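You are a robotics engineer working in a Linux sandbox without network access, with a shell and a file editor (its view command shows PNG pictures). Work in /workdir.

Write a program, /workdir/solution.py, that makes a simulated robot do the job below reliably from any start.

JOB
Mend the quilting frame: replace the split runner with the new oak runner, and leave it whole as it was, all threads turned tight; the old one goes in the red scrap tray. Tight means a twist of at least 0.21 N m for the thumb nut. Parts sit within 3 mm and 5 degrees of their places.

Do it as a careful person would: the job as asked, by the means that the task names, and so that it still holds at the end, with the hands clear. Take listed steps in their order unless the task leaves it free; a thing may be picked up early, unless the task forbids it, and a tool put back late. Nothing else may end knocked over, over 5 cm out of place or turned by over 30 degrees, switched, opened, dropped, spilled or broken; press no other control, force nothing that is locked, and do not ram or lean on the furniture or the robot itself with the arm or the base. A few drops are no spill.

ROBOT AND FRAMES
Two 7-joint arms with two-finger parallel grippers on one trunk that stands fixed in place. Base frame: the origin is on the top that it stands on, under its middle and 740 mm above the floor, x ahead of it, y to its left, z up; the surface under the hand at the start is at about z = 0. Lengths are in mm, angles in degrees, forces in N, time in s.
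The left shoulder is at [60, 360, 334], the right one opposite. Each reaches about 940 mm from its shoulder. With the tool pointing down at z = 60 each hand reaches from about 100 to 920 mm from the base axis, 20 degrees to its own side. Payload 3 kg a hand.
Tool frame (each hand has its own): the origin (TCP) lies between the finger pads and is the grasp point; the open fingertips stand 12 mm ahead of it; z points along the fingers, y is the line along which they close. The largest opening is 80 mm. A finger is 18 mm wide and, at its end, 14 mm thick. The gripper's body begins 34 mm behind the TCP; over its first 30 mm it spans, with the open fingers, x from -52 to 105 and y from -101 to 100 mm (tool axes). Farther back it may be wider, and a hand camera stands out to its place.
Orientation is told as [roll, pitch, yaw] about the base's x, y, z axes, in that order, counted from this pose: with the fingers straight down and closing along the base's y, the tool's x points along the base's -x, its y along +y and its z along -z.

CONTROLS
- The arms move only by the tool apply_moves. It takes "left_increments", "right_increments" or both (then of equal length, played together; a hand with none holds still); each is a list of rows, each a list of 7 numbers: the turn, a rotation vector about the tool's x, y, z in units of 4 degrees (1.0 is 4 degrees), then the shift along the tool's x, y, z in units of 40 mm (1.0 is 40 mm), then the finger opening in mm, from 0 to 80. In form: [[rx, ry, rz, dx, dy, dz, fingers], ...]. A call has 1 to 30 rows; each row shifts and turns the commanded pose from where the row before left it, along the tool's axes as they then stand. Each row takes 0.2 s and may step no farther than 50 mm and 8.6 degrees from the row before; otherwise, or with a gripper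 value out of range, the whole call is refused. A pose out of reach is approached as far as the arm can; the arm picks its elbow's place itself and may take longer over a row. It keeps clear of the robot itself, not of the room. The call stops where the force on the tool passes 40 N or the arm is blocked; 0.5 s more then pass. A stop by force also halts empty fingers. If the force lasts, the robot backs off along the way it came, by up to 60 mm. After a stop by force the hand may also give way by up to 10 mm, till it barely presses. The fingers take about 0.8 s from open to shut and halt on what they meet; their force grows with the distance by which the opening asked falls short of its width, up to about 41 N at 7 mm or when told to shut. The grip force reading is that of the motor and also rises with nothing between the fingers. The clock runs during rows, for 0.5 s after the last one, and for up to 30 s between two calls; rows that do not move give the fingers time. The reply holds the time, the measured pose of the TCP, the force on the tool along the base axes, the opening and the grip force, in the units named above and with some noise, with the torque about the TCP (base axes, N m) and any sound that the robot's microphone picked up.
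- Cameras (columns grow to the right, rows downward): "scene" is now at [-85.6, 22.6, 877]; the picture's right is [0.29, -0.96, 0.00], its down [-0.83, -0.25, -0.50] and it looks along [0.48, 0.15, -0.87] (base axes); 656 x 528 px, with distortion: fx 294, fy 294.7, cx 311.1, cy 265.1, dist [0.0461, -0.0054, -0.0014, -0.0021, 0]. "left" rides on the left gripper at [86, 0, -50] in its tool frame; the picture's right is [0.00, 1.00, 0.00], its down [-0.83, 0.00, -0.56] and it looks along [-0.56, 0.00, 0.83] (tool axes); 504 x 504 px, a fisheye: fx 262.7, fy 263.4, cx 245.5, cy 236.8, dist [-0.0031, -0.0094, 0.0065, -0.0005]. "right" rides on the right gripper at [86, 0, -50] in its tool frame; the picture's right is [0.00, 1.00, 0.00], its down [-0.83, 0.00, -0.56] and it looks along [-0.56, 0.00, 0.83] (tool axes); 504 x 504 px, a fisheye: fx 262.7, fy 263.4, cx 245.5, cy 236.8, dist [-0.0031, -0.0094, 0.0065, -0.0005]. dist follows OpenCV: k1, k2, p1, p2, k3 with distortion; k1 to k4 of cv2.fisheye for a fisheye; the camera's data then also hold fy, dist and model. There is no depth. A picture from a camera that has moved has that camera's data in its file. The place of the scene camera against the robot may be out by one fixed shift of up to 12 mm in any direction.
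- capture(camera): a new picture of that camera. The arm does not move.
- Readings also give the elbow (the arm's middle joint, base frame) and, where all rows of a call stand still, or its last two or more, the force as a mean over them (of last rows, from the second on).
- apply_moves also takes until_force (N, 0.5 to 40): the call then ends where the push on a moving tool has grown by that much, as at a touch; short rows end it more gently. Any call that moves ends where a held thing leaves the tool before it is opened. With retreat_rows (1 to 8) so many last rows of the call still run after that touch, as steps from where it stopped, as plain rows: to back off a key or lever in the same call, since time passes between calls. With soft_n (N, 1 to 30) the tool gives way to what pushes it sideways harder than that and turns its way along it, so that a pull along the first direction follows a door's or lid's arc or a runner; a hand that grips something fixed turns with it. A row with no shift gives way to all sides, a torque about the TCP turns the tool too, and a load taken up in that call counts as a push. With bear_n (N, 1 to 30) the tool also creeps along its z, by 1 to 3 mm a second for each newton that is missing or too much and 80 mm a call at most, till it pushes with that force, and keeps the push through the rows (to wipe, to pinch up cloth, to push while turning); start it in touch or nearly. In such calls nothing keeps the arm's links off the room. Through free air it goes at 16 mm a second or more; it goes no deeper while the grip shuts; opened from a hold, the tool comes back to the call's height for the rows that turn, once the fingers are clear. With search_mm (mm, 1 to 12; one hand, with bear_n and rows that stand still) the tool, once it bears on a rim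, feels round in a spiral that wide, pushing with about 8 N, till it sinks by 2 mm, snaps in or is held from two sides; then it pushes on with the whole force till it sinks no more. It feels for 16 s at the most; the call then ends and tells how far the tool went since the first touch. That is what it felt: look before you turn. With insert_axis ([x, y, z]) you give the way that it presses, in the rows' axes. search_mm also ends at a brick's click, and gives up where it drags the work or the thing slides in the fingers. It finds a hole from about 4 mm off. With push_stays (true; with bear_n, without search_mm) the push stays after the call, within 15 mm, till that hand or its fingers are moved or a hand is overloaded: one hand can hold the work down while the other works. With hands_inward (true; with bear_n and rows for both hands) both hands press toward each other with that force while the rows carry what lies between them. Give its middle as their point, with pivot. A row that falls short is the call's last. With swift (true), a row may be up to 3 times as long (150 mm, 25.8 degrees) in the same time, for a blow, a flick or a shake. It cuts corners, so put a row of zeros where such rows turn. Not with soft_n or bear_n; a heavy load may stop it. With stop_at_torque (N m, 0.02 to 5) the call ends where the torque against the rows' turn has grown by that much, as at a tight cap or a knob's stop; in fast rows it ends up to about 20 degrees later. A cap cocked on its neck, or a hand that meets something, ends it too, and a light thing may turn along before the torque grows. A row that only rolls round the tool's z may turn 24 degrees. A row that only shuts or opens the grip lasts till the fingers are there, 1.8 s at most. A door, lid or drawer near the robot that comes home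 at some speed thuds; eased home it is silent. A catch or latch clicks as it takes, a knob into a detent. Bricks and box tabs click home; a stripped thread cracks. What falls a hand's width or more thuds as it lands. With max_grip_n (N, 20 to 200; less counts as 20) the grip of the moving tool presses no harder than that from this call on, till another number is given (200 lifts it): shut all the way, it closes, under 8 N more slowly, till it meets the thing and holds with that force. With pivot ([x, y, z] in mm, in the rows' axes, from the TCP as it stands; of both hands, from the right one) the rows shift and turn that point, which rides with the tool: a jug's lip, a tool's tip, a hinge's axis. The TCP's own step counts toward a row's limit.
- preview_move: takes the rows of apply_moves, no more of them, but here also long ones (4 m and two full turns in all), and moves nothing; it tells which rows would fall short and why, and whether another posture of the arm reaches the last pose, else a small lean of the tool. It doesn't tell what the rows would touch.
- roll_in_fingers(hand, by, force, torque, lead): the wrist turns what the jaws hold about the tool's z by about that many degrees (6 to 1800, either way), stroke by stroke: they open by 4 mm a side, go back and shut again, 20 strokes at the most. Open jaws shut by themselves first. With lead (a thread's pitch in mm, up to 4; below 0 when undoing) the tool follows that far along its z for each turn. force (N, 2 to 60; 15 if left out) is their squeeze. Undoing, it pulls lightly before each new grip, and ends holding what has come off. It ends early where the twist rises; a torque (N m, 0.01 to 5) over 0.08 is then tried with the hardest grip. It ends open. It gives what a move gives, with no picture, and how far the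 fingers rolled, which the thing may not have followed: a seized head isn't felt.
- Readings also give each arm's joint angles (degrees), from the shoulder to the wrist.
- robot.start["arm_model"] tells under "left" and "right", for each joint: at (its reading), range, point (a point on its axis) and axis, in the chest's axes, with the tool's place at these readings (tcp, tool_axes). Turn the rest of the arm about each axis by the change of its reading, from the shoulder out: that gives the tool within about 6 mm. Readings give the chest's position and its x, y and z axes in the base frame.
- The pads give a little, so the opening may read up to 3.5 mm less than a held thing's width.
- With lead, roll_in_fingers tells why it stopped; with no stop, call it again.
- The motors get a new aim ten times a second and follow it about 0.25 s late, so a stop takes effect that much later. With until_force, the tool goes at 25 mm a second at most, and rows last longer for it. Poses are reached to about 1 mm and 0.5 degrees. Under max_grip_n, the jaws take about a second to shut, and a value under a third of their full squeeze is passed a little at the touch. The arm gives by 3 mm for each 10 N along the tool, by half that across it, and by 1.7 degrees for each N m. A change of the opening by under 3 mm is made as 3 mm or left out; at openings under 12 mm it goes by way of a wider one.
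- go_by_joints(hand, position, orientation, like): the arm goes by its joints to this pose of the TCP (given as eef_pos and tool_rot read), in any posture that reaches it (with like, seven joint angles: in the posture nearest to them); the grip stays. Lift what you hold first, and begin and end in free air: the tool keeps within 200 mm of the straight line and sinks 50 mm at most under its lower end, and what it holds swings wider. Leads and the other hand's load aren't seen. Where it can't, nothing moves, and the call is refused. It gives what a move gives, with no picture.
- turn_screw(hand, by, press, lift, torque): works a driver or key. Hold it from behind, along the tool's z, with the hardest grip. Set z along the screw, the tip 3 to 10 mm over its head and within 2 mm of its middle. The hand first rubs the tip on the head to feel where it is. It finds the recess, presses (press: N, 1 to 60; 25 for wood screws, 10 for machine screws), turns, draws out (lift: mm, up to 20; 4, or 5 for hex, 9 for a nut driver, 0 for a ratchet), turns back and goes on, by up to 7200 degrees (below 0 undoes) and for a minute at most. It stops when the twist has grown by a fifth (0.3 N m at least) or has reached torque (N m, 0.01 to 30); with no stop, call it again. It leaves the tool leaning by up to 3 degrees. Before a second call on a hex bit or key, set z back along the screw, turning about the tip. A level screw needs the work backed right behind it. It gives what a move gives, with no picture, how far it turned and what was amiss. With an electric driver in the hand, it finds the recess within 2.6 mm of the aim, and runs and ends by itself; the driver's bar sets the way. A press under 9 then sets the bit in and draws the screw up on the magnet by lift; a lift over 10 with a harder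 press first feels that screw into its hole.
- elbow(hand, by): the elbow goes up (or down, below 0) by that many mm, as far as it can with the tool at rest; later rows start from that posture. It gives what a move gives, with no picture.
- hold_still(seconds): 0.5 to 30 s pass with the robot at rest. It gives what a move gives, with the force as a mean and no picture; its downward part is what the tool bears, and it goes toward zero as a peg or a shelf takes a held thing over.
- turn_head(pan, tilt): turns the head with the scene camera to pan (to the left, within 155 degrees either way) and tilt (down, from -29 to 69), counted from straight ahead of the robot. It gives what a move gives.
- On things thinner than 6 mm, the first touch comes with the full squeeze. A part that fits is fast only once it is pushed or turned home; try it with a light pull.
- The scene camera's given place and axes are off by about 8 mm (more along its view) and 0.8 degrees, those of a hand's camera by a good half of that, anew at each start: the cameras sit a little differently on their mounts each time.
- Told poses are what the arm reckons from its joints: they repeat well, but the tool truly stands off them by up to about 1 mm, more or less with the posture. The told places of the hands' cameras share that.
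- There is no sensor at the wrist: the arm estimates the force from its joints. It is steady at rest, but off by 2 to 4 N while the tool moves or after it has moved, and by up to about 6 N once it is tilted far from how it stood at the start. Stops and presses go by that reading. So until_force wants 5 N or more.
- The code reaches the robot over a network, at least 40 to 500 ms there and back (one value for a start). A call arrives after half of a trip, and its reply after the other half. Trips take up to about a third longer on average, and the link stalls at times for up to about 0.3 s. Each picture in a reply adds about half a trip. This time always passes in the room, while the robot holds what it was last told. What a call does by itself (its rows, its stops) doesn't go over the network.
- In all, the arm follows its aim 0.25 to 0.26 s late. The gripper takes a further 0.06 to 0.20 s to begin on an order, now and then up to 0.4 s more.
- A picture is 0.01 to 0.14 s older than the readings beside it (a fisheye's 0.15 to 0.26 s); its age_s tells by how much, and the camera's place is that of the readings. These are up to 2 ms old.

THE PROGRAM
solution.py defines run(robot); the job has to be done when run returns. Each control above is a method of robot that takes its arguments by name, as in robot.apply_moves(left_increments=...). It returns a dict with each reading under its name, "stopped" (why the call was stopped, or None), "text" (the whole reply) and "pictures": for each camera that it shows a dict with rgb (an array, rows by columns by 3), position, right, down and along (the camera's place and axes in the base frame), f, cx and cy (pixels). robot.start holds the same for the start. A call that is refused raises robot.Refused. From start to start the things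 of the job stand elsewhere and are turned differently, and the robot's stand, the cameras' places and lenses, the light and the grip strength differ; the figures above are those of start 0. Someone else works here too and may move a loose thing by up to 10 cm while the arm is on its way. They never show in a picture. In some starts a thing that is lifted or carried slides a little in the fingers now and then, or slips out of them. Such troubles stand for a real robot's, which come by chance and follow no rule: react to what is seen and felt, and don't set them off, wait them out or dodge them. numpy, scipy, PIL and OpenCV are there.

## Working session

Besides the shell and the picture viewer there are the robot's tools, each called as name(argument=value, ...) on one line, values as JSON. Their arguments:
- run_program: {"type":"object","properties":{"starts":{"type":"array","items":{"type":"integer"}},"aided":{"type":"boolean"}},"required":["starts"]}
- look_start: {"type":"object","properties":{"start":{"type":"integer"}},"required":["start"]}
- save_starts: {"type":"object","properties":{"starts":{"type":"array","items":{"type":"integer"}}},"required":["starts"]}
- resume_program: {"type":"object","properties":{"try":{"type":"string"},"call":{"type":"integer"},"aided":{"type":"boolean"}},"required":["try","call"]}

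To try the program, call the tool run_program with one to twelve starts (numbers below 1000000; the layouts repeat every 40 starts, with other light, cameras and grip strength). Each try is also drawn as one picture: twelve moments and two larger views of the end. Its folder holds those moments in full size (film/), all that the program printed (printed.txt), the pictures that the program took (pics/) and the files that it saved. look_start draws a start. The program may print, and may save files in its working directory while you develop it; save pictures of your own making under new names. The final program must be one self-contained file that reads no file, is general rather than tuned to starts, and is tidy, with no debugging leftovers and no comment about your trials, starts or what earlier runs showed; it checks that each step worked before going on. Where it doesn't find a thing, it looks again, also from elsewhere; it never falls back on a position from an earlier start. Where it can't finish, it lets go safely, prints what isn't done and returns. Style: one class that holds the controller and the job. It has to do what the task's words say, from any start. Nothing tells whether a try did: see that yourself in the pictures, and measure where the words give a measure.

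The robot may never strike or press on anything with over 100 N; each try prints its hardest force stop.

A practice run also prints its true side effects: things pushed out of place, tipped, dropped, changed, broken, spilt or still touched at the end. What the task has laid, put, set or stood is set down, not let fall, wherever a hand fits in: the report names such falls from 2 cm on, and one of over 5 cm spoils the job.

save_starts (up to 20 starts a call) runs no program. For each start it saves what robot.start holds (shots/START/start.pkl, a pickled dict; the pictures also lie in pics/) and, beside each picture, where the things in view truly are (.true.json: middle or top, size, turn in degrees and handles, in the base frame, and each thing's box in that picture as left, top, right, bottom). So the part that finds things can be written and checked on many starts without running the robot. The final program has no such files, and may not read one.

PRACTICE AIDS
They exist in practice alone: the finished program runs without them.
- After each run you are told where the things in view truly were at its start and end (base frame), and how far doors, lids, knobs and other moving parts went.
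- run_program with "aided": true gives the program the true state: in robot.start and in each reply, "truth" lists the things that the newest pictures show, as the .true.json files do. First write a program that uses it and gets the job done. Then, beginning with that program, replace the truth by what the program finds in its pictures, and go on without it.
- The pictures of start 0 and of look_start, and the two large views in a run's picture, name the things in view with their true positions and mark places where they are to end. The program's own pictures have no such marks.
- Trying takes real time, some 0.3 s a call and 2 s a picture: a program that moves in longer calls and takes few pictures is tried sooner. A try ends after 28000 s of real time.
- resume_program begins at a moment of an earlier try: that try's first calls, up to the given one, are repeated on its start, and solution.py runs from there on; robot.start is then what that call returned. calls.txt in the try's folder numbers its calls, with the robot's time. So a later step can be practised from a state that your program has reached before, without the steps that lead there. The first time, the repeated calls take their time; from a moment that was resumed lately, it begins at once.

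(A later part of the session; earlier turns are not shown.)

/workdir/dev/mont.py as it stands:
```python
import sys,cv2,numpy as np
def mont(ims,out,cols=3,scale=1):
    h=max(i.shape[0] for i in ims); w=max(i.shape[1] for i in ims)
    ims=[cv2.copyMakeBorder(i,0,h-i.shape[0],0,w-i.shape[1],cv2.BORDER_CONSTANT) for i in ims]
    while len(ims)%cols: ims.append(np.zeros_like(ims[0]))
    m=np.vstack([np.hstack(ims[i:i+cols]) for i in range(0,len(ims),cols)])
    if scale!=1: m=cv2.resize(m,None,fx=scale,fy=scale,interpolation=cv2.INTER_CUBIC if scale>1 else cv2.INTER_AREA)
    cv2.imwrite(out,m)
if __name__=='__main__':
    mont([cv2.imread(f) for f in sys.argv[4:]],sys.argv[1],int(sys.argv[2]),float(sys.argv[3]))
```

run_program(starts=[2,22,29], aided=true)

```text
start 2: the program ran to its end; ended at 127 s after 90 calls; force stops 0; side effects: frame leaflet is still touched; picture: runs/007_start2/film.png
truly, at the start (base frame, mm): frame stand middle [342.0, -70.0, 48.0], turned -10.0 degrees; oak runner middle [356.0, 7.0, 59.0], turned -10.0 degrees; oak runner middle [609.0, -9.0, 9.0], turned 89.0 degrees; frame stretcher middle [219.0, -48.0, 75.0], turned 80.0 degrees; frame stretcher middle [466.0, -92.0, 75.0], turned 80.0 degrees; thumb nut middle [206.0, -125.0, 90.0], turned -10.0 degrees; thumb nut middle [233.0, 29.0, 90.0], turned -10.0 degrees; thumb nut middle [452.0, -168.0, 90.0], turned -10.0 degrees; thumb nut middle [479.0, -15.0, 90.0], turned -10.0 degrees; split runner middle [329.0, -147.0, 59.0], turned -10.0 degrees; scrap tray top [715.0, 16.0, 4.0], turned 6.0 degrees; quilting frame leaflet middle [651.0, 327.0, 133.0], turned 4.0 degrees; red scrap tray middle [715.0, 16.0, 11.0], turned 6.0 degrees
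truly, at the end (base frame, mm): frame stand middle [342.0, -70.0, 48.0], turned -10.0 degrees; oak runner middle [356.0, 7.0, 59.0], turned -10.0 degrees; oak runner middle [609.0, -9.0, 9.0], turned 89.0 degrees; frame stretcher middle [219.0, -48.0, 75.0], turned 80.0 degrees; frame stretcher middle [465.0, -92.0, 75.0], turned 80.0 degrees; thumb nut middle [205.0, -125.0, 90.0], turned -10.0 degrees; thumb nut middle [233.0, 29.0, 90.0], turned -10.0 degrees; thumb nut middle [451.0, -169.0, 90.0], turned -10.0 degrees; thumb nut middle [479.0, -16.0, 90.0], turned -21.0 degrees; split runner middle [328.0, -147.0, 59.0], turned -10.0 degrees; scrap tray top [715.0, 16.0, 4.0], turned 6.0 degrees; quilting frame leaflet middle [652.0, 318.0, 133.0], turned 6.0 degrees; red scrap tray middle [715.0, 16.0, 11.0], turned 6.0 degrees
 3 -> t 104.5 [478.5, -14.9, 94.7] [0.1, 0.1, 94.7] F [1.1, 0.7, -0.5] T -0.05 w 27.2 37.0 q [27, 22, 12, 128, -9, 30, -49] None {}
turn 3 -> t 105.7 [478.5, -14.8, 94.7] [0.1, 0.1, 91.6] F [0.7, 0.9, -0.5] T -0.04 w 26.9 36.9 q [28, 22, 11, 128, -8, 30, -46] None {}
turn 3 -> t 106.8 [478.6, -14.7, 94.6] [0.1, 0.1, 88.5] F [1.0, -0.7, -1.0] T -0.05 w 26.8 36.8 q [28, 22, 10, 128, -8, 30, -43] None {}
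   NUT [479.0, -16.0, 90.0] -20.0 stand [([342.0, -70.0, 48.0], -10.0)]
turn 3 -> t 108.2 [478.6, -15.2, 94.6] [0.1, 0.1, 85.9] F [-0.7, -0.7, 1.7] T 0.21 w 26.7 37.0 q [29, 22, 10, 128, -8, 30, -41] None {}
turn 3 -> t 109.4 [478.6, -15.1, 94.6] [0.1, 0.2, 83.2] F [0.4, 1.5, 0.7] T 0.27 w 26.7 37.5 q [29, 22, 10, 128, -7, 30, -39] None {}
turn 15 -> t 111.0 [478.8, -15.2, 94.5] [0.1, 0.0, 67.8] F [-1.0, -0.8, 0.9] T 0.14 w 27.3 36.6 q [32, 22, 7, 129, -5, 29, -25] None {}
   NUT [479.0, -16.0, 90.0] -20.0 stand [([342.0, -70.0, 48.0], -10.0)]
turn 15 -> t 112.7 [479.0, -15.2, 94.4] [0.1, 0.0, 52.9] F [-0.5, 0.6, 1.2] T 0.03 w 26.7 37.0 q [35, 22, 4, 129, -3, 29, -11] None {}
   NUT [479.0, -16.0, 90.0] -21.0 stand [([342.0, -70.0, 48.0], -10.0)]
turn 15 -> t 114.4 [478.9, -15.4, 94.3] [0.0, -0.1, 37.6] F [2.1, -1.9, -1.5] T 0.09 w 27.3 37.0 q [39, 22, 0, 129, 0, 29, 2] None {}
   NUT [479.0, -16.0, 90.0] -21.0 stand [([342.0, -70.0, 48.0], -10.0)]
turn 15 -> t 116.1 [478.8, -15.5, 94.3] [0.0, -0.1, 23.1] F [-0.5, -1.2, -0.7] T 0.19 w 26.7 37.0 q [42, 22, -2, 129, 2, 29, 15] None {}
   NUT [479.0, -16.0, 90.0] -21.0 stand [([342.0, -70.0, 48.0], -10.0)]
fingers 40 -> t 117.2 [478.8, -15.5, 94.2] [0.0, -0.1, 22.5] F [-0.4, -1.2, -0.8] T -0.04 w 39.7 0.0 q [42, 22, -3, 129, 2, 29, 16] None {}
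move [478.8 -15.5 194.2] [ 0.  -0.1 22.5] -> t 118.4 [478.8, -15.0, 195.5] [0.0, -0.2, 22.5] F [-0.9, -1.0, -0.7] T 0.13 w 39.7 0.0 q [42, 10, -3, 128, 1, 42, 17] None {}
gj [450. -50. 250.] [0, 0, 0] like [ 38.  -2.   0. 134.   0.  48.  38.] -> t 119.9 [450.4, -50.3, 249.8] [0.1, -0.3, 0.1] F [0.4, 0.3, -1.2] T 0.06 w 39.7 0.0 q [42, -2, -4, 134, 0, 48, 39] None {}
gj [480. 270. 230.] [0, -40, -90] like [ 12. -11.   0. 148.   0.  43. -78.] -> t 123.5 [480.1, 270.0, 229.8] [0.0, -39.9, -90.1] F [0.8, 1.7, 1.5] T -0.17 w 80.0 0.0 q [42, -12, -42, 148, 44, 50, -122] None {}
gj [450. -50. 250.] [0, 0, 90] like [ 38.  -2.   0. 134.   0.  48. -52.] -> t 126.6 [450.2, -50.5, 250.0] [-0.1, -0.1, 90.0] F [-1.1, -0.3, -1.1] T 0.07 w 39.7 0.0 q [42, -2, -4, 134, 0, 48, -51] None {}

start 22: the program ran to its end; ended at 165 s after 90 calls; force stops 0; side effects: frame leaflet is still touched; picture: runs/007_start22/film.png
truly, at the start (base frame, mm): frame stand middle [272.0, 13.0, 48.0], turned 5.0 degrees; oak runner middle [265.0, 91.0, 59.0], turned 5.0 degrees; oak runner middle [583.0, 15.0, 9.0], turned 91.0 degrees; frame stretcher middle [148.0, 2.0, 75.0], turned 95.0 degrees; frame stretcher middle [397.0, 25.0, 75.0], turned 95.0 degrees; thumb nut middle [155.0, -76.0, 90.0], turned 5.0 degrees; thumb nut middle [141.0, 79.0, 90.0], turned 5.0 degrees; thumb nut middle [404.0, -52.0, 90.0], turned 5.0 degrees; thumb nut middle [389.0, 103.0, 90.0], turned 5.0 degrees; split runner middle [280.0, -64.0, 59.0], turned 5.0 degrees; scrap tray top [693.0, 26.0, 4.0], turned 8.0 degrees; quilting frame leaflet middle [655.0, 327.0, 133.0], turned -3.0 degrees; red scrap tray middle [693.0, 26.0, 11.0], turned 8.0 degrees
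truly, at the end (base frame, mm): frame stand middle [271.0, 13.0, 48.0], turned 5.0 degrees; oak runner middle [263.0, 90.0, 59.0], turned 5.0 degrees; oak runner middle [583.0, 15.0, 9.0], turned 91.0 degrees; frame stretcher middle [146.0, 1.0, 75.0], turned 95.0 degrees; frame stretcher middle [395.0, 24.0, 75.0], turned 95.0 degrees; thumb nut middle [153.0, -77.0, 90.0], turned 5.0 degrees; thumb nut middle [139.0, 79.0, 90.0], turned 5.0 degrees; thumb nut middle [402.0, -53.0, 90.0], turned 5.0 degrees; thumb nut middle [388.0, 102.0, 90.0], turned -6.0 degrees; split runner middle [278.0, -65.0, 59.0], turned 5.0 degrees; scrap tray top [693.0, 26.0, 4.0], turned 8.0 degrees; quilting frame leaflet middle [657.0, 305.0, 133.0], turned 1.0 degrees; red scrap tray middle [693.0, 26.0, 11.0], turned 8.0 degrees
, 48.0], 5.0)]
turn 3 -> t 136.9 [387.8, 102.9, 96.3] [0.0, -0.2, 109.2] F [1.8, 0.6, 0.2] T 0.05 w 27.0 47.2 q [54, 25, 1, 124, 0, 32, -54] None {}
turn 3 -> t 138.3 [387.7, 103.0, 96.2] [0.0, -0.2, 106.3] F [0.0, -0.9, 1.9] T -0.16 w 26.9 46.6 q [54, 25, 0, 124, 0, 32, -52] None {}
turn 3 -> t 139.8 [388.0, 102.8, 96.4] [0.0, -0.2, 103.1] F [-1.4, -1.4, 0.1] T -0.13 w 26.7 46.8 q [55, 25, 0, 124, 0, 32, -49] None {}
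   NUT [388.0, 102.0, 90.0] -5.0 stand [([271.0, 13.0, 48.0], 5.0)]
turn 3 -> t 141.7 [388.0, 102.8, 96.3] [0.0, -0.2, 100.5] F [2.3, 0.2, -0.4] T 0.02 w 26.6 47.5 q [55, 25, -1, 124, 1, 32, -46] None {}
turn 3 -> t 143.1 [388.0, 103.3, 96.3] [0.0, -0.1, 97.9] F [1.3, -3.4, 0.5] T 0.26 w 26.6 46.6 q [56, 25, -1, 124, 1, 32, -44] None {}
turn 15 -> t 144.9 [388.3, 103.3, 96.3] [0.0, -0.1, 82.3] F [1.1, 0.5, 0.0] T 0.16 w 27.2 47.2 q [58, 25, -4, 124, 3, 32, -30] None {}
   NUT [388.0, 102.0, 90.0] -6.0 stand [([271.0, 13.0, 48.0], 5.0)]
turn 15 -> t 147.2 [388.5, 103.1, 96.2] [0.0, -0.1, 67.6] F [1.2, -2.5, 0.7] T 0.21 w 26.6 47.3 q [61, 25, -6, 123, 5, 32, -16] None {}
   NUT [388.0, 102.0, 90.0] -6.0 stand [([271.0, 13.0, 48.0], 5.0)]
turn 15 -> t 149.6 [388.8, 103.3, 96.0] [0.0, -0.2, 52.3] F [4.8, 1.5, 1.4] T 0.01 w 27.2 47.2 q [64, 25, -9, 124, 7, 32, -2] None {}
   NUT [388.0, 102.0, 90.0] -6.0 stand [([271.0, 13.0, 48.0], 5.0)]
turn 15 -> t 151.9 [388.9, 103.2, 96.1] [0.1, 0.1, 37.6] F [3.7, -0.9, 1.4] T 0.26 w 26.6 47.1 q [68, 26, -13, 123, 10, 32, 10] None {}
   NUT [388.0, 102.0, 90.0] -6.0 stand [([271.0, 13.0, 48.0], 5.0)]
fingers 40 -> t 153.8 [388.9, 103.1, 96.0] [0.0, 0.1, 37.5] F [0.5, -0.6, 1.4] T -0.02 w 39.7 0.0 q [68, 26, -13, 123, 10, 32, 10] None {}
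move [388.9 103.1 196. ] [ 0.   0.1 37.5] -> t 155.2 [387.6, 102.5, 197.0] [0.0, 0.0, 37.5] F [0.7, -0.6, 0.6] T -0.19 w 39.7 0.0 q [69, 14, -15, 123, 5, 44, 14] None {}
gj [450. -50. 250.] [0, 0, 0] like [ 38.  -2.   0. 134.   0.  48.  38.] -> t 157.2 [450.0, -50.5, 250.5] [-0.1, -0.2, 0.1] F [0.2, 0.4, -1.0] T -0.05 w 39.7 0.0 q [46, -2, -8, 134, -1, 48, 39] None {}
gj [480. 270. 230.] [0, -40, -90] like [ 12. -11.   0. 148.   0.  43. -78.] -> t 161.1 [479.8, 270.0, 229.8] [0.3, -39.6, -90.2] F [1.7, -0.9, -0.6] T -0.07 w 80.0 0.0 q [42, -12, -42, 149, 44, 49, -122] None {}
gj [450. -50. 250.] [0, 0, 90] like [ 38.  -2.   0. 134.   0.  48. -52.] -> t 164.7 [449.9, -49.8, 249.9] [-0.1, -0.1, 90.1] F [1.7, -0.6, -0.2] T -0.12 w 39.7 0.0 q [46, -2, -8, 134, 0, 48, -51] None {}

start 29: the program crashed; ended at 5 s after 5 calls; force stops 0; side effects: none; picture: runs/007_start29/film.png
truly, at the start (base frame, mm): frame stand middle [354.0, -30.0, 48.0], turned -19.0 degrees; oak runner middle [379.0, 44.0, 59.0], turned -19.0 degrees; oak runner middle [588.0, -7.0, 9.0], turned 88.0 degrees; frame stretcher middle [236.0, 10.0, 75.0], turned 71.0 degrees; frame stretcher middle [473.0, -70.0, 75.0], turned 71.0 degrees; thumb nut middle [211.0, -64.0, 90.0], turned -19.0 degrees; thumb nut middle [261.0, 84.0, 90.0], turned -19.0 degrees; thumb nut middle [448.0, -144.0, 90.0], turned -19.0 degrees; thumb nut middle [498.0, 4.0, 90.0], turned -19.0 degrees; split runner middle [329.0, -104.0, 59.0], turned -19.0 degrees; scrap tray top [688.0, 28.0, 4.0], turned -5.0 degrees; quilting frame leaflet middle [662.0, 340.0, 133.0], turned 1.0 degrees; red scrap tray middle [688.0, 28.0, 11.0], turned -5.0 degrees
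truly, at the end (base frame, mm): frame stand middle [354.0, -30.0, 48.0], turned -19.0 degrees; oak runner middle [379.0, 44.0, 59.0], turned -19.0 degrees; oak runner middle [588.0, -7.0, 9.0], turned 88.0 degrees; frame stretcher middle [236.0, 10.0, 75.0], turned 71.0 degrees; frame stretcher middle [473.0, -70.0, 75.0], turned 71.0 degrees; thumb nut middle [211.0, -64.0, 90.0], turned -19.0 degrees; thumb nut middle [261.0, 84.0, 90.0], turned -19.0 degrees; thumb nut middle [448.0, -144.0, 90.0], turned -19.0 degrees; thumb nut middle [498.0, 4.0, 90.0], turned -19.0 degrees; split runner middle [329.0, -104.0, 59.0], turned -19.0 degrees; scrap tray top [688.0, 28.0, 4.0], turned -5.0 degrees; red scrap tray middle [688.0, 28.0, 11.0], turned -5.0 degrees; quilting frame leaflet middle [662.0, 340.0, 133.0], turned 1.0 degrees
gj [400. 480. 400.] [0, 0, 20] like [-19. -36.   0. 143.   0.  73.   1.] -> t 1.9 [399.9, 479.9, 400.3] [0.0, 0.1, 19.7] F [0.6, 1.2, -0.7] T 0.29 w 80.1 0.1 q [-19, -36, 0, 142, 0, 74, 0] None {}
gj [394. -30. 230.] [0, 20, 0] like [ 45.  -5.   0. 141.   0.  44.  45.] -> t 4.6 [395.0, -30.5, 230.1] [-0.1, 20.0, -0.2] F [0.5, -1.6, -0.2] T -0.09 w 80.1 0.1 q [22, 3, 18, 129, 13, 64, 33] None {}
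Traceback (most recent call last):
  File "solution.py", line 55, in run
    try: go(b,robot)
         ~~^^^^^^^^^
  File "solution.py", line 72, in go
    gj(h,c+z*Z+(d*40 if pit>0 else -d*10),[0,pit,yaw]); b.cap(h,'early'); still(h,1); b.cap(h,'calib')
                                                                          ~~~~~^^^^^
  File "solution.py", line 65, in still
    o=b.call('apply_moves',**{h+'_increments':[[0,0,0,0,0,0,b.grip[h]]]*n}); b.show(h,o,'still'); return o
  File "solution.py", line 11, in call
    o=getattr(s.r,name)(**k); s.last.update(o); return o
Refused: 80.1 is not a number from 0 to 80
```

```bash
cd /workdir; ls -l --time-style=full-iso runs/007_*/printed.txt runs/007_*/solution.py | cut -c30-; sed -e 's/ None {}//' -e 's/stand \[.*//' -e 's/ F \[[^]]*\]//' runs/007_start2/printed.txt | head -72 | grep -v "^still.* w 80" | cut -c1-250 | sed -e 's/ q \[[^]]*\]$//'; echo; grep -E "^turn|NUT|roll" runs/007_start22/printed.txt | sed -e 's/ -> t.*\] \[.*, \(.*\)\] F.* T \([^ ]*\) w.* q \[[^]]*\]/ \1 T \2/' -e 's/None {}//' -e 's/stand.*//' -e 's/NUT \[.*\]/NUT/' | tr '\n' '|' | cut -c1-1500
```

```text
8 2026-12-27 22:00:08.026797083 +0000 runs/007_start2/printed.txt
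6 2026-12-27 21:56:06.520537101 +0000 runs/007_start2/solution.py
6 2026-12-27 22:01:05.010952036 +0000 runs/007_start22/printed.txt
6 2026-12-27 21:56:06.695863120 +0000 runs/007_start22/solution.py
4 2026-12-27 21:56:12.598807656 +0000 runs/007_start29/printed.txt
6 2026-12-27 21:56:06.403496311 +0000 runs/007_start29/solution.py
gj [400. 480. 400.] [0, 0, 20] like [-19. -36.   0. 143.   0.  73.   1.] -> t 1.8 [399.6, 480.3, 400.1] [-0.1, -0.1, 19.9] T 0.03 w 80.0 0.1
gj [382. -70. 230.] [0, 20, 0] like [ 42. -11.   0. 147.   0.  43.  42.] -> t 3.9 [381.7, -70.0, 229.8] [0.0, 20.1, -0.1] T 0.03 w 80.0 0.1
gj [342. -30. 230.] [0, 20, 90] like [ 49. -11.   0. 147.   0.  43. -41.] -> t 7.2 [341.9, -29.9, 229.8] [0.0, 20.1, 90.3] T 0.16 w 80.0 0.1
gj [302. -70. 230.] [0, 20, 180] like [  50.  -21.    0.  157.    0.   43. -130.] -> t 10.9 [302.3, -69.6, 230.4] [0.2, 20.1, 179.9] T -0.07 w 80.0 0.0
gj [352. -70. 150.] [0, 0, 180] like [  45.   -3.    0.  154.    0.   29. -135.] -> t 13.4 [352.0, -69.9, 150.4] [0.1, 0.1, -180.0] T 0.09 w 80.0 0.1
gj [342. -80. 170.] [0, -10, 90] like [ 45.  -8.   0. 156.   0.  32. -45.] -> t 17.0 [342.0, -80.2, 170.0] [0.1, -9.9, 89.8] T 0.08 w 80.0 0.1
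gj [332. -70. 150.] [0, 0, 0] like [ 47.  -5.   0. 157.   0.  28.  47.] -> t 21.4 [332.3, -70.4, 149.9] [0.0, -0.2, 0.0] T 0.05 w 80.0 0.1
gj [700.   0. 150.] [0, 0, 90] like [ 29.  45.   0.  79.   0.  56. -61.] -> t 25.7 [700.4, -0.6, 149.3] [0.1, -0.2, 90.2] T -0.04 w 80.0 0.1
gj [ 400. -330.  150.] [0, 0, 0] like [  5. -14.   0. 167.   0.  27.   5.] -> t 29.0 [399.4, -330.5, 149.8] [0.3, 0.1, 0.0] T -0.1 w 80.0 0.1
gj [300. 200. 150.] [0, 0, 180] like [  67.   24.    0.  114.    0.   42. -113.] -> t 32.5 [300.0, 200.5, 150.0] [0.3, 0.0, 180.0] T -0.04 w 80.0 0.2
gj [479. -15. 150.] [0, 0, np.float64(84.5003456557928)] like [ 40.  15.   0. 129.   0.  36. -45.] -> t 34.9 [479.0, -15.5, 149.9] [-0.1, 0.0, 84.6] T 0.04 w 80.0 0.2
move [479. -15. 106.] [ 0.   0.  84.5] -> t 36.0 [478.8, -14.1, 106.3] [-0.1, 0.0, 84.5] T 0.02 w 37.5 0.0
move [479. -15.  96.] [ 0.   0.  84.5] -> t 37.6 [478.4, -15.3, 95.4] [0.0, 0.0, 84.5] T 0.02 w 37.5 0.0
still -> t 38.5 [478.5, -15.2, 95.7] [-0.1, 0.0, 84.5] T 0.02 w 37.5 0.1
fingers 0 -> t 39.7 [478.6, -14.9, 95.8] [0.4, 0.0, 84.5] T 0.1 w 27.2 37.0
still -> t 40.7 [478.7, -14.9, 95.8] [0.3, 0.0, 84.5] T 0.16 w 27.2 36.9
   NUT [479.0, -15.0, 90.0] -10.0 
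turn -2 -> t 42.0 [478.6, -15.2, 95.8] [0.2, 0.0, 86.3] T -0.09 w 27.1 36.7
turn -2 -> t 43.2 [478.6, -15.1, 95.8] [0.1, 0.0, 88.4] T 0.01 w 26.9 36.9
turn -2 -> t 44.4 [478.7, -15.3, 95.8] [0.1, 0.0, 90.4] T -0.12 w 26.9 36.6
turn -2 -> t 45.6 [478.7, -15.4, 95.8] [0.1, 0.0, 92.3] T -0.08 w 26.7 37.3
turn -2 -> t 46.8 [478.7, -15.4, 95.9] [0.1, -0.1, 94.2] T -0.18 w 26.7 37.0
   NUT [479.0, -15.0, 90.0] -10.0 
turn -80 -> t 49.5 [479.2, -14.6, 96.6] [0.0, -0.2, 174.7] T -0.07 w 26.7 37.3
   NUT [479.0, -15.0, 90.0] 71.0 
turn 70 -> t 52.0 [478.9, -15.5, 96.2] [0.1, -0.1, 104.3] T 0.04 w 26.7 36.6
   NUT [479.0, -15.0, 90.0] 0.0 
turn 28 -> t 54.4 [478.8, -15.5, 96.2] [0.1, -0.1, 99.9] T 0.03 w 26.7 37.0 q [34, 22, 5, 129, -3, 30, -58] stopped in row 6 (right hand): the torque grew by the amount asked; the commanded pose is now the measured one {'stopped in row 6 (right hand)
still -> t 55.4 [478.8, -15.5, 96.2] [0.1, -0.1, 100.0] T 0.18 w 26.7 36.9
   NUT [479.0, -15.0, 90.0] -4.0 
turn -90 -> t 58.3 [479.3, -14.6, 96.7] [0.0, -0.2, -169.5] T -0.02 w 26.7 37.4
   NUT [479.0, -15.0, 90.0] 86.0 
roll -> t 87.7 [478.6, -15.1, 94.6] [0.0, 0.1, 29.1] T 0.02 w 41.8 0.1 q [41, 22, -2, 129, 1, 29, 10] the twist at the wrist rose to the torque asked for {'fingers rolled': 206.0, 'strokes': 5}
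   NUT [479.0, -15.0, 90.0] -16.0 
move [478.6 -15.1  94.6] [  0.    0.  124.5] -> t 90.8 [478.6, -14.8, 95.1] [0.1, 0.0, 124.6] T 0.18 w 37.8 0.1
fingers 0 -> t 92.0 [478.4, -14.9, 95.0] [0.1, 0.0, 124.4] T 0.14 w 26.9 36.7
   NUT [479.0, -15.0, 90.0] -16.0 
turn 3 -> t 93.3 [478.4, -14.9, 95.0] [0.1, 0.0, 121.7] T 0.03 w 26.7 37.0
turn 3 -> t 94.5 [478.3, -14.7, 95.0] [0.1, 0.0, 118.8] T 0.25 w 26.7 37.0
turn 3 -> t 95.7 [478.3, -14.7, 94.9] [0.1, 0.0, 116.0] T 0.34 w 26.7 37.2
   NUT [479.0, -15.0, 90.0] -17.0 
turn 3 -> t 97.1 [478.3, -14.7, 94.9] [0.1, 0.0, 113.1] T 0.42 w 26.7 36.9
turn 3 -> t 98.3 [478.3, -14.6, 94.8] [0.1, 0.1, 110.2] T 0.48 w 26.9 37.4
turn 3 -> t 99.5 [478.4, -15.0, 94.8] [0.1, 0.1, 107.2] T 0.39 w 27.1 37.6
   NUT [479.0, -16.0, 90.0] -20.0 
turn 3 -> t 100.8 [478.4, -15.1, 94.8] [0.1, 0.1, 103.9] T 0.21 w 27.3 37.0
turn 3 -> t 102.0 [478.4, -15.0, 94.8] [0.1, 0.1, 101.1] T 0.15 w 27.3 37.3
turn 3 -> t 103.2 [478.4, -14.8, 94.7] [0.1, 0.1, 97.6] T 0.17 w 27.3 37.0
   NUT [479.0, -16.0, 90.0] -20.0 
turn 3 -> t 104.5 [478.5, -14.9, 94.7] [0.1, 0.1, 94.7] T -0.05 w 27.2 37.0
turn 3 -> t 105.7 [478.5, -14.8, 94.7] [0.1, 0.1, 91.6] T -0.04 w 26.9 36.9
turn 3 -> t 106.8 [478.6, -14.7, 94.6] [0.1, 0.1, 88.5] T -0.05 w 26.8 36.8
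   NUT [479.0, -16.0, 90.0] -20.0 
turn 3 -> t 108.2 [478.6, -15.2, 94.6] [0.1, 0.1, 85.9] T 0.21 w 26.7 37.0
turn 3 -> t 109.4 [478.6, -15.1, 94.6] [0.1, 0.2, 83.2] T 0.27 w 26.7 37.5
turn 15 -> t 111.0 [478.8, -15.2, 94.5] [0.1, 0.0, 67.8] T 0.14 w 27.3 36.6
   NUT [479.0, -16.0, 90.0] -20.0 
turn 15 -> t 112.7 [479.0, -15.2, 94.4] [0.1, 0.0, 52.9] T 0.03 w 26.7 37.0
   NUT [479.0, -16.0, 90.0] -21.0 
turn 15 -> t 114.4 [478.9, -15.4, 94.3] [0.0, -0.1, 37.6] T 0.09 w 27.3 37.0
   NUT [479.0, -16.0, 90.0] -21.0 
turn 15 -> t 116.1 [478.8, -15.5, 94.3] [0.0, -0.1, 23.1] T 0.19 w 26.7 37.0
   NUT [479.0, -16.0, 90.0] -21.0 
fingers 40 -> t 117.2 [478.8, -15.5, 94.2] [0.0, -0.1, 22.5] T -0.04 w 39.7 0.0
move [478.8 -15.5 194.2] [ 0.  -0.1 22.5] -> t 118.4 [478.8, -15.0, 195.5] [0.0, -0.2, 22.5] T 0.13 w 39.7 0.0
gj [450. -50. 250.] [0, 0, 0] like [ 38.  -2.   0. 134.   0.  48.  38.] -> t 119.9 [450.4, -50.3, 249.8] [0.1, -0.3, 0.1] T 0.06 w 39.7 0.0

   NUT 5.0 |turn -2 101.2 T 0.15 |turn -2 103.2 T 0.1 |turn -2 105.4 T -0.03 |turn -2 107.2 T 0.17 |turn -2 109.0 T -0.16 |   NUT 6.0 |turn -80 -170.9 T -0.02 |   NUT 85.0 |turn 70 119.1 T 0.01 |   NUT 15.0 |turn 28 114.4 T -0.17 stopped in row 6 (right hand): the torque grew by the amount asked; the commanded pose is now the measured one {'stopped in row 6 (right hand)': 'the torque grew by the amount asked; the commanded pose is now the measured one'}|   NUT 10.0 |turn -90 -154.9 T -0.04 |   NUT 101.0 |roll -163.3 T -0.04 the twist at the wrist rose to the torque asked for {'fingers rolled': 347.0, 'strokes': 6}|   NUT 3.0 |   NUT 3.0 |turn 3 136.6 T 0.13 |turn 3 133.7 T 0.19 |turn 3 130.9 T 0.32 |   NUT -2.0 |turn 3 128.1 T 0.41 |turn 3 124.9 T 0.22 |turn 3 121.7 T 0.41 |   NUT -5.0 |turn 3 118.7 T 0.17 |turn 3 115.7 T 0.03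 |turn 3 112.3 T 0.08 |   NUT -5.0 |turn 3 109.2 T 0.05 |turn 3 106.3 T -0.16 |turn 3 103.1 T -0.13 |   NUT -5.0 |turn 3 100.5 T 0.02 |turn 3 97.9 T 0.26 |turn 15 82.3 T 0.16 |   NUT -6.0 |turn 15 67.6 T 0.21 |   NUT -6.0 |turn 15 52.3 T 0.01 |   NUT -6.0 |turn 15 37.6 T 0.26 |   NUT -6.0 |
```

```bash
cd /workdir/dev; python3 - <<'E'
import pickle,cv2
from mont import mont
S=pickle.load(open('../runs/007_start2/shots.pkl','rb'))
mont([o['pictures'][c]['rgb'][100:400,60:440,::-1] for c,t,o in S if t=='hand side'],'m.png',2,2)
E
```

```text
(no output)
```

View /workdir/dev/m.png

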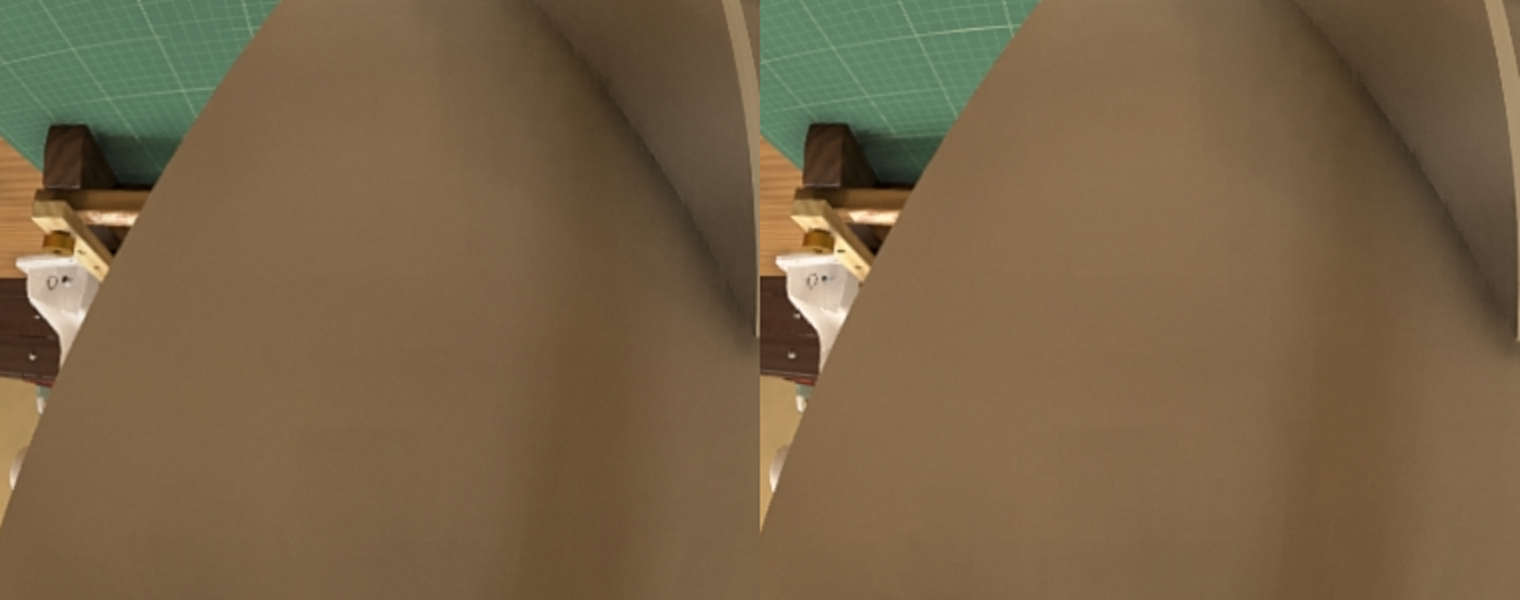

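```bash
cd /workdir; ls; ls dev runs; cat dev/base2.py; cat dev/cam.py; cat dev/truth.py
```

```text
dev
pics
runs
shots
solution.py
start0
dev:
base.py
base2.py
cal006.npy
cam.py
geo.py
geo2.py
leaf.png
m.png
m2.png
m_a.png
m_b.png
mont.py
shotsheet.py
truth.py

runs:
002_start1
004_start2
005_start39
006_start2
007_start2
007_start22
007_start29
import numpy as np, cv2, pickle
from scipy.spatial.transform import Rotation as Rot
R0=np.diag([-1.,1,-1])
def rpy2R(r): return Rot.from_euler('xyz',r,degrees=True).as_matrix()@R0
def wrap(a): return (a+180)%360-180
SH={'left':np.array([60,360.]),'right':np.array([60,-360.])}
class B:
    def __init__(s,robot):
        s.r=robot; s.last=dict(robot.start); s.grip={h:(0 if s.last[h+'_grasp_force']>5 else s.last[h+'_grip_width']) for h in SH}; s.shots=[]; s.T={}
    def call(s,name,**k):
        o=getattr(s.r,name)(**k); s.last.update(o); return o
    def az(s,h,p): d=p[:2]-SH[h]; return np.degrees(np.arctan2(d[1],d[0]))
    def pose(s,h):
        p=np.array(s.last[h+'_eef_pos'],float); r=np.array(s.last[h+'_tool_rot'],float); q=s.last[h+'_joint angles']
        g=s.az(h,p)+(q[6] if h=='left' else -q[6]); r[2]=g+wrap(r[2]-g); return p,r
    def rows(s,h,p,r,step=40,rstep=8,nmin=1):
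        p0,r0=s.pose(h); p=np.array(p,float); r=np.array(r,float)
        n=int(max(nmin,np.ceil(np.linalg.norm(p-p0)/step),np.ceil(np.linalg.norm(r-r0)/rstep)))
        out=[]
        for i in range(n):
            Ra=rpy2R(r0+(r-r0)*i/n); Rb=rpy2R(r0+(r-r0)*(i+1)/n)
            out.append([float(v) for v in [*(np.degrees(Rot.from_matrix(Ra.T@Rb).as_rotvec())/4),*(Ra.T@(p-p0)/n/40),s.grip[h]]])
        return out
    def move(s,h,p,rpy,g=None,step=40,nmin=1,**k):
        if g is not None: s.grip[h]=g
        rows=s.rows(h,p,rpy,step,nmin=nmin)
        for i in range(0,len(rows),30):
            o=s.call('apply_moves',**{h+'_increments':rows[i:i+30]},**k)
        s.show(h,o,f'move {np.round(p,1)} {np.round(rpy,1)}')
        return o
    def fine(s,h,p,rpy,g=None):
        s.move(h,p,rpy,g)
        for i in range(3):
            a,b=s.pose(h)
            if np.abs(a-p).max()<.4 and np.abs(b-rpy).max()<.25: break
            s.move(h,p,rpy)
    def fingers(s,h,g,**k):
        s.grip[h]=g
        o=s.call('apply_moves',**{h+'_increments':[[0,0,0,0,0,0,g]]},**k); s.show(h,o,f'fingers {g}'); return o
    def show(s,h,o,t=''):
        print(t,'-> t',o['time_s'],o[h+'_eef_pos'],o[h+'_tool_rot'],'F',o[h+'_contact_force'],'T',o[h+'_ft_torque'][2],'w',o[h+'_grip_width'],o[h+'_grasp_force'],'q',np.round(o[h+'_joint angles']).astype(int).tolist(),o['stopped'],{k:v for k,v in o.items() if k not in s.r.start and k not in('truth',) and 'allow' not in k and 'mean' not in k})
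    def cap(s,c,tag=''):
        o=s.call('capture',camera=c); s.shots.append((c,tag,o)); T=o.get('truth',[]); s.T=T['things'] if isinstance(T,dict) else T; return o
    def near(s,name,p):
        return min([t for t in s.T if t['name']==name],key=lambda t:np.hypot(t['centre'][0]-p[0],t['centre'][1]-p[1]))
    def save(s): pickle.dump(s.shots,open('shots.pkl','wb'))
import numpy as np, cv2
def proj(c,P):
    A=np.array([c['right'],c['down'],c['along']]); q=(np.asarray(P,float)-c['position'])@A.T
    x,y,z=q[...,0],q[...,1],q[...,2]; k=c['dist']
    if c['model']=='fisheye':
        r=np.hypot(x,y)+1e-9; t=np.arctan2(r,z); t2=t*t
        s=t*(1+t2*(k[0]+t2*(k[1]+t2*(k[2]+t2*k[3]))))/r; u,v=x*s,y*s
    else:
        z=np.maximum(z,1e-3); a,b=x/z,y/z; r2=a*a+b*b; d=1+r2*(k[0]+r2*(k[1]+r2*k[4]))
        u=a*d+2*k[2]*a*b+k[3]*(r2+2*a*a); v=b*d+k[2]*(r2+2*b*b)+2*k[3]*a*b
    return np.stack([c['f']*u+c['cx'],c['fy']*v+c['cy']],-1)
def top(c,x0,x1,y0,y1,z,res):
    X,Y=np.meshgrid(np.arange(x1,x0,-res),np.arange(y1,y0,-res),indexing='ij')
    uv=proj(c,np.stack([X,Y,np.full_like(X,z,dtype=float)],-1)).astype(np.float32)
    return cv2.remap(c['rgb'],uv[...,0],uv[...,1],cv2.INTER_CUBIC)
import json,glob,pickle,numpy as np
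def things(s):
    out=[]
    for c in ['scene','left','right']:
        for t in json.load(open(f'/workdir/shots/{s}/pics/000_{c}.true.json'))['things']:
            key=(t['name'],tuple(t.get('centre',t.get('top'))))
            if key not in [k for k,_ in out]: out.append((key,t))
    return [t for _,t in out]
def start(s): return pickle.load(open(f'/workdir/shots/{s}/start.pkl','rb'))
```

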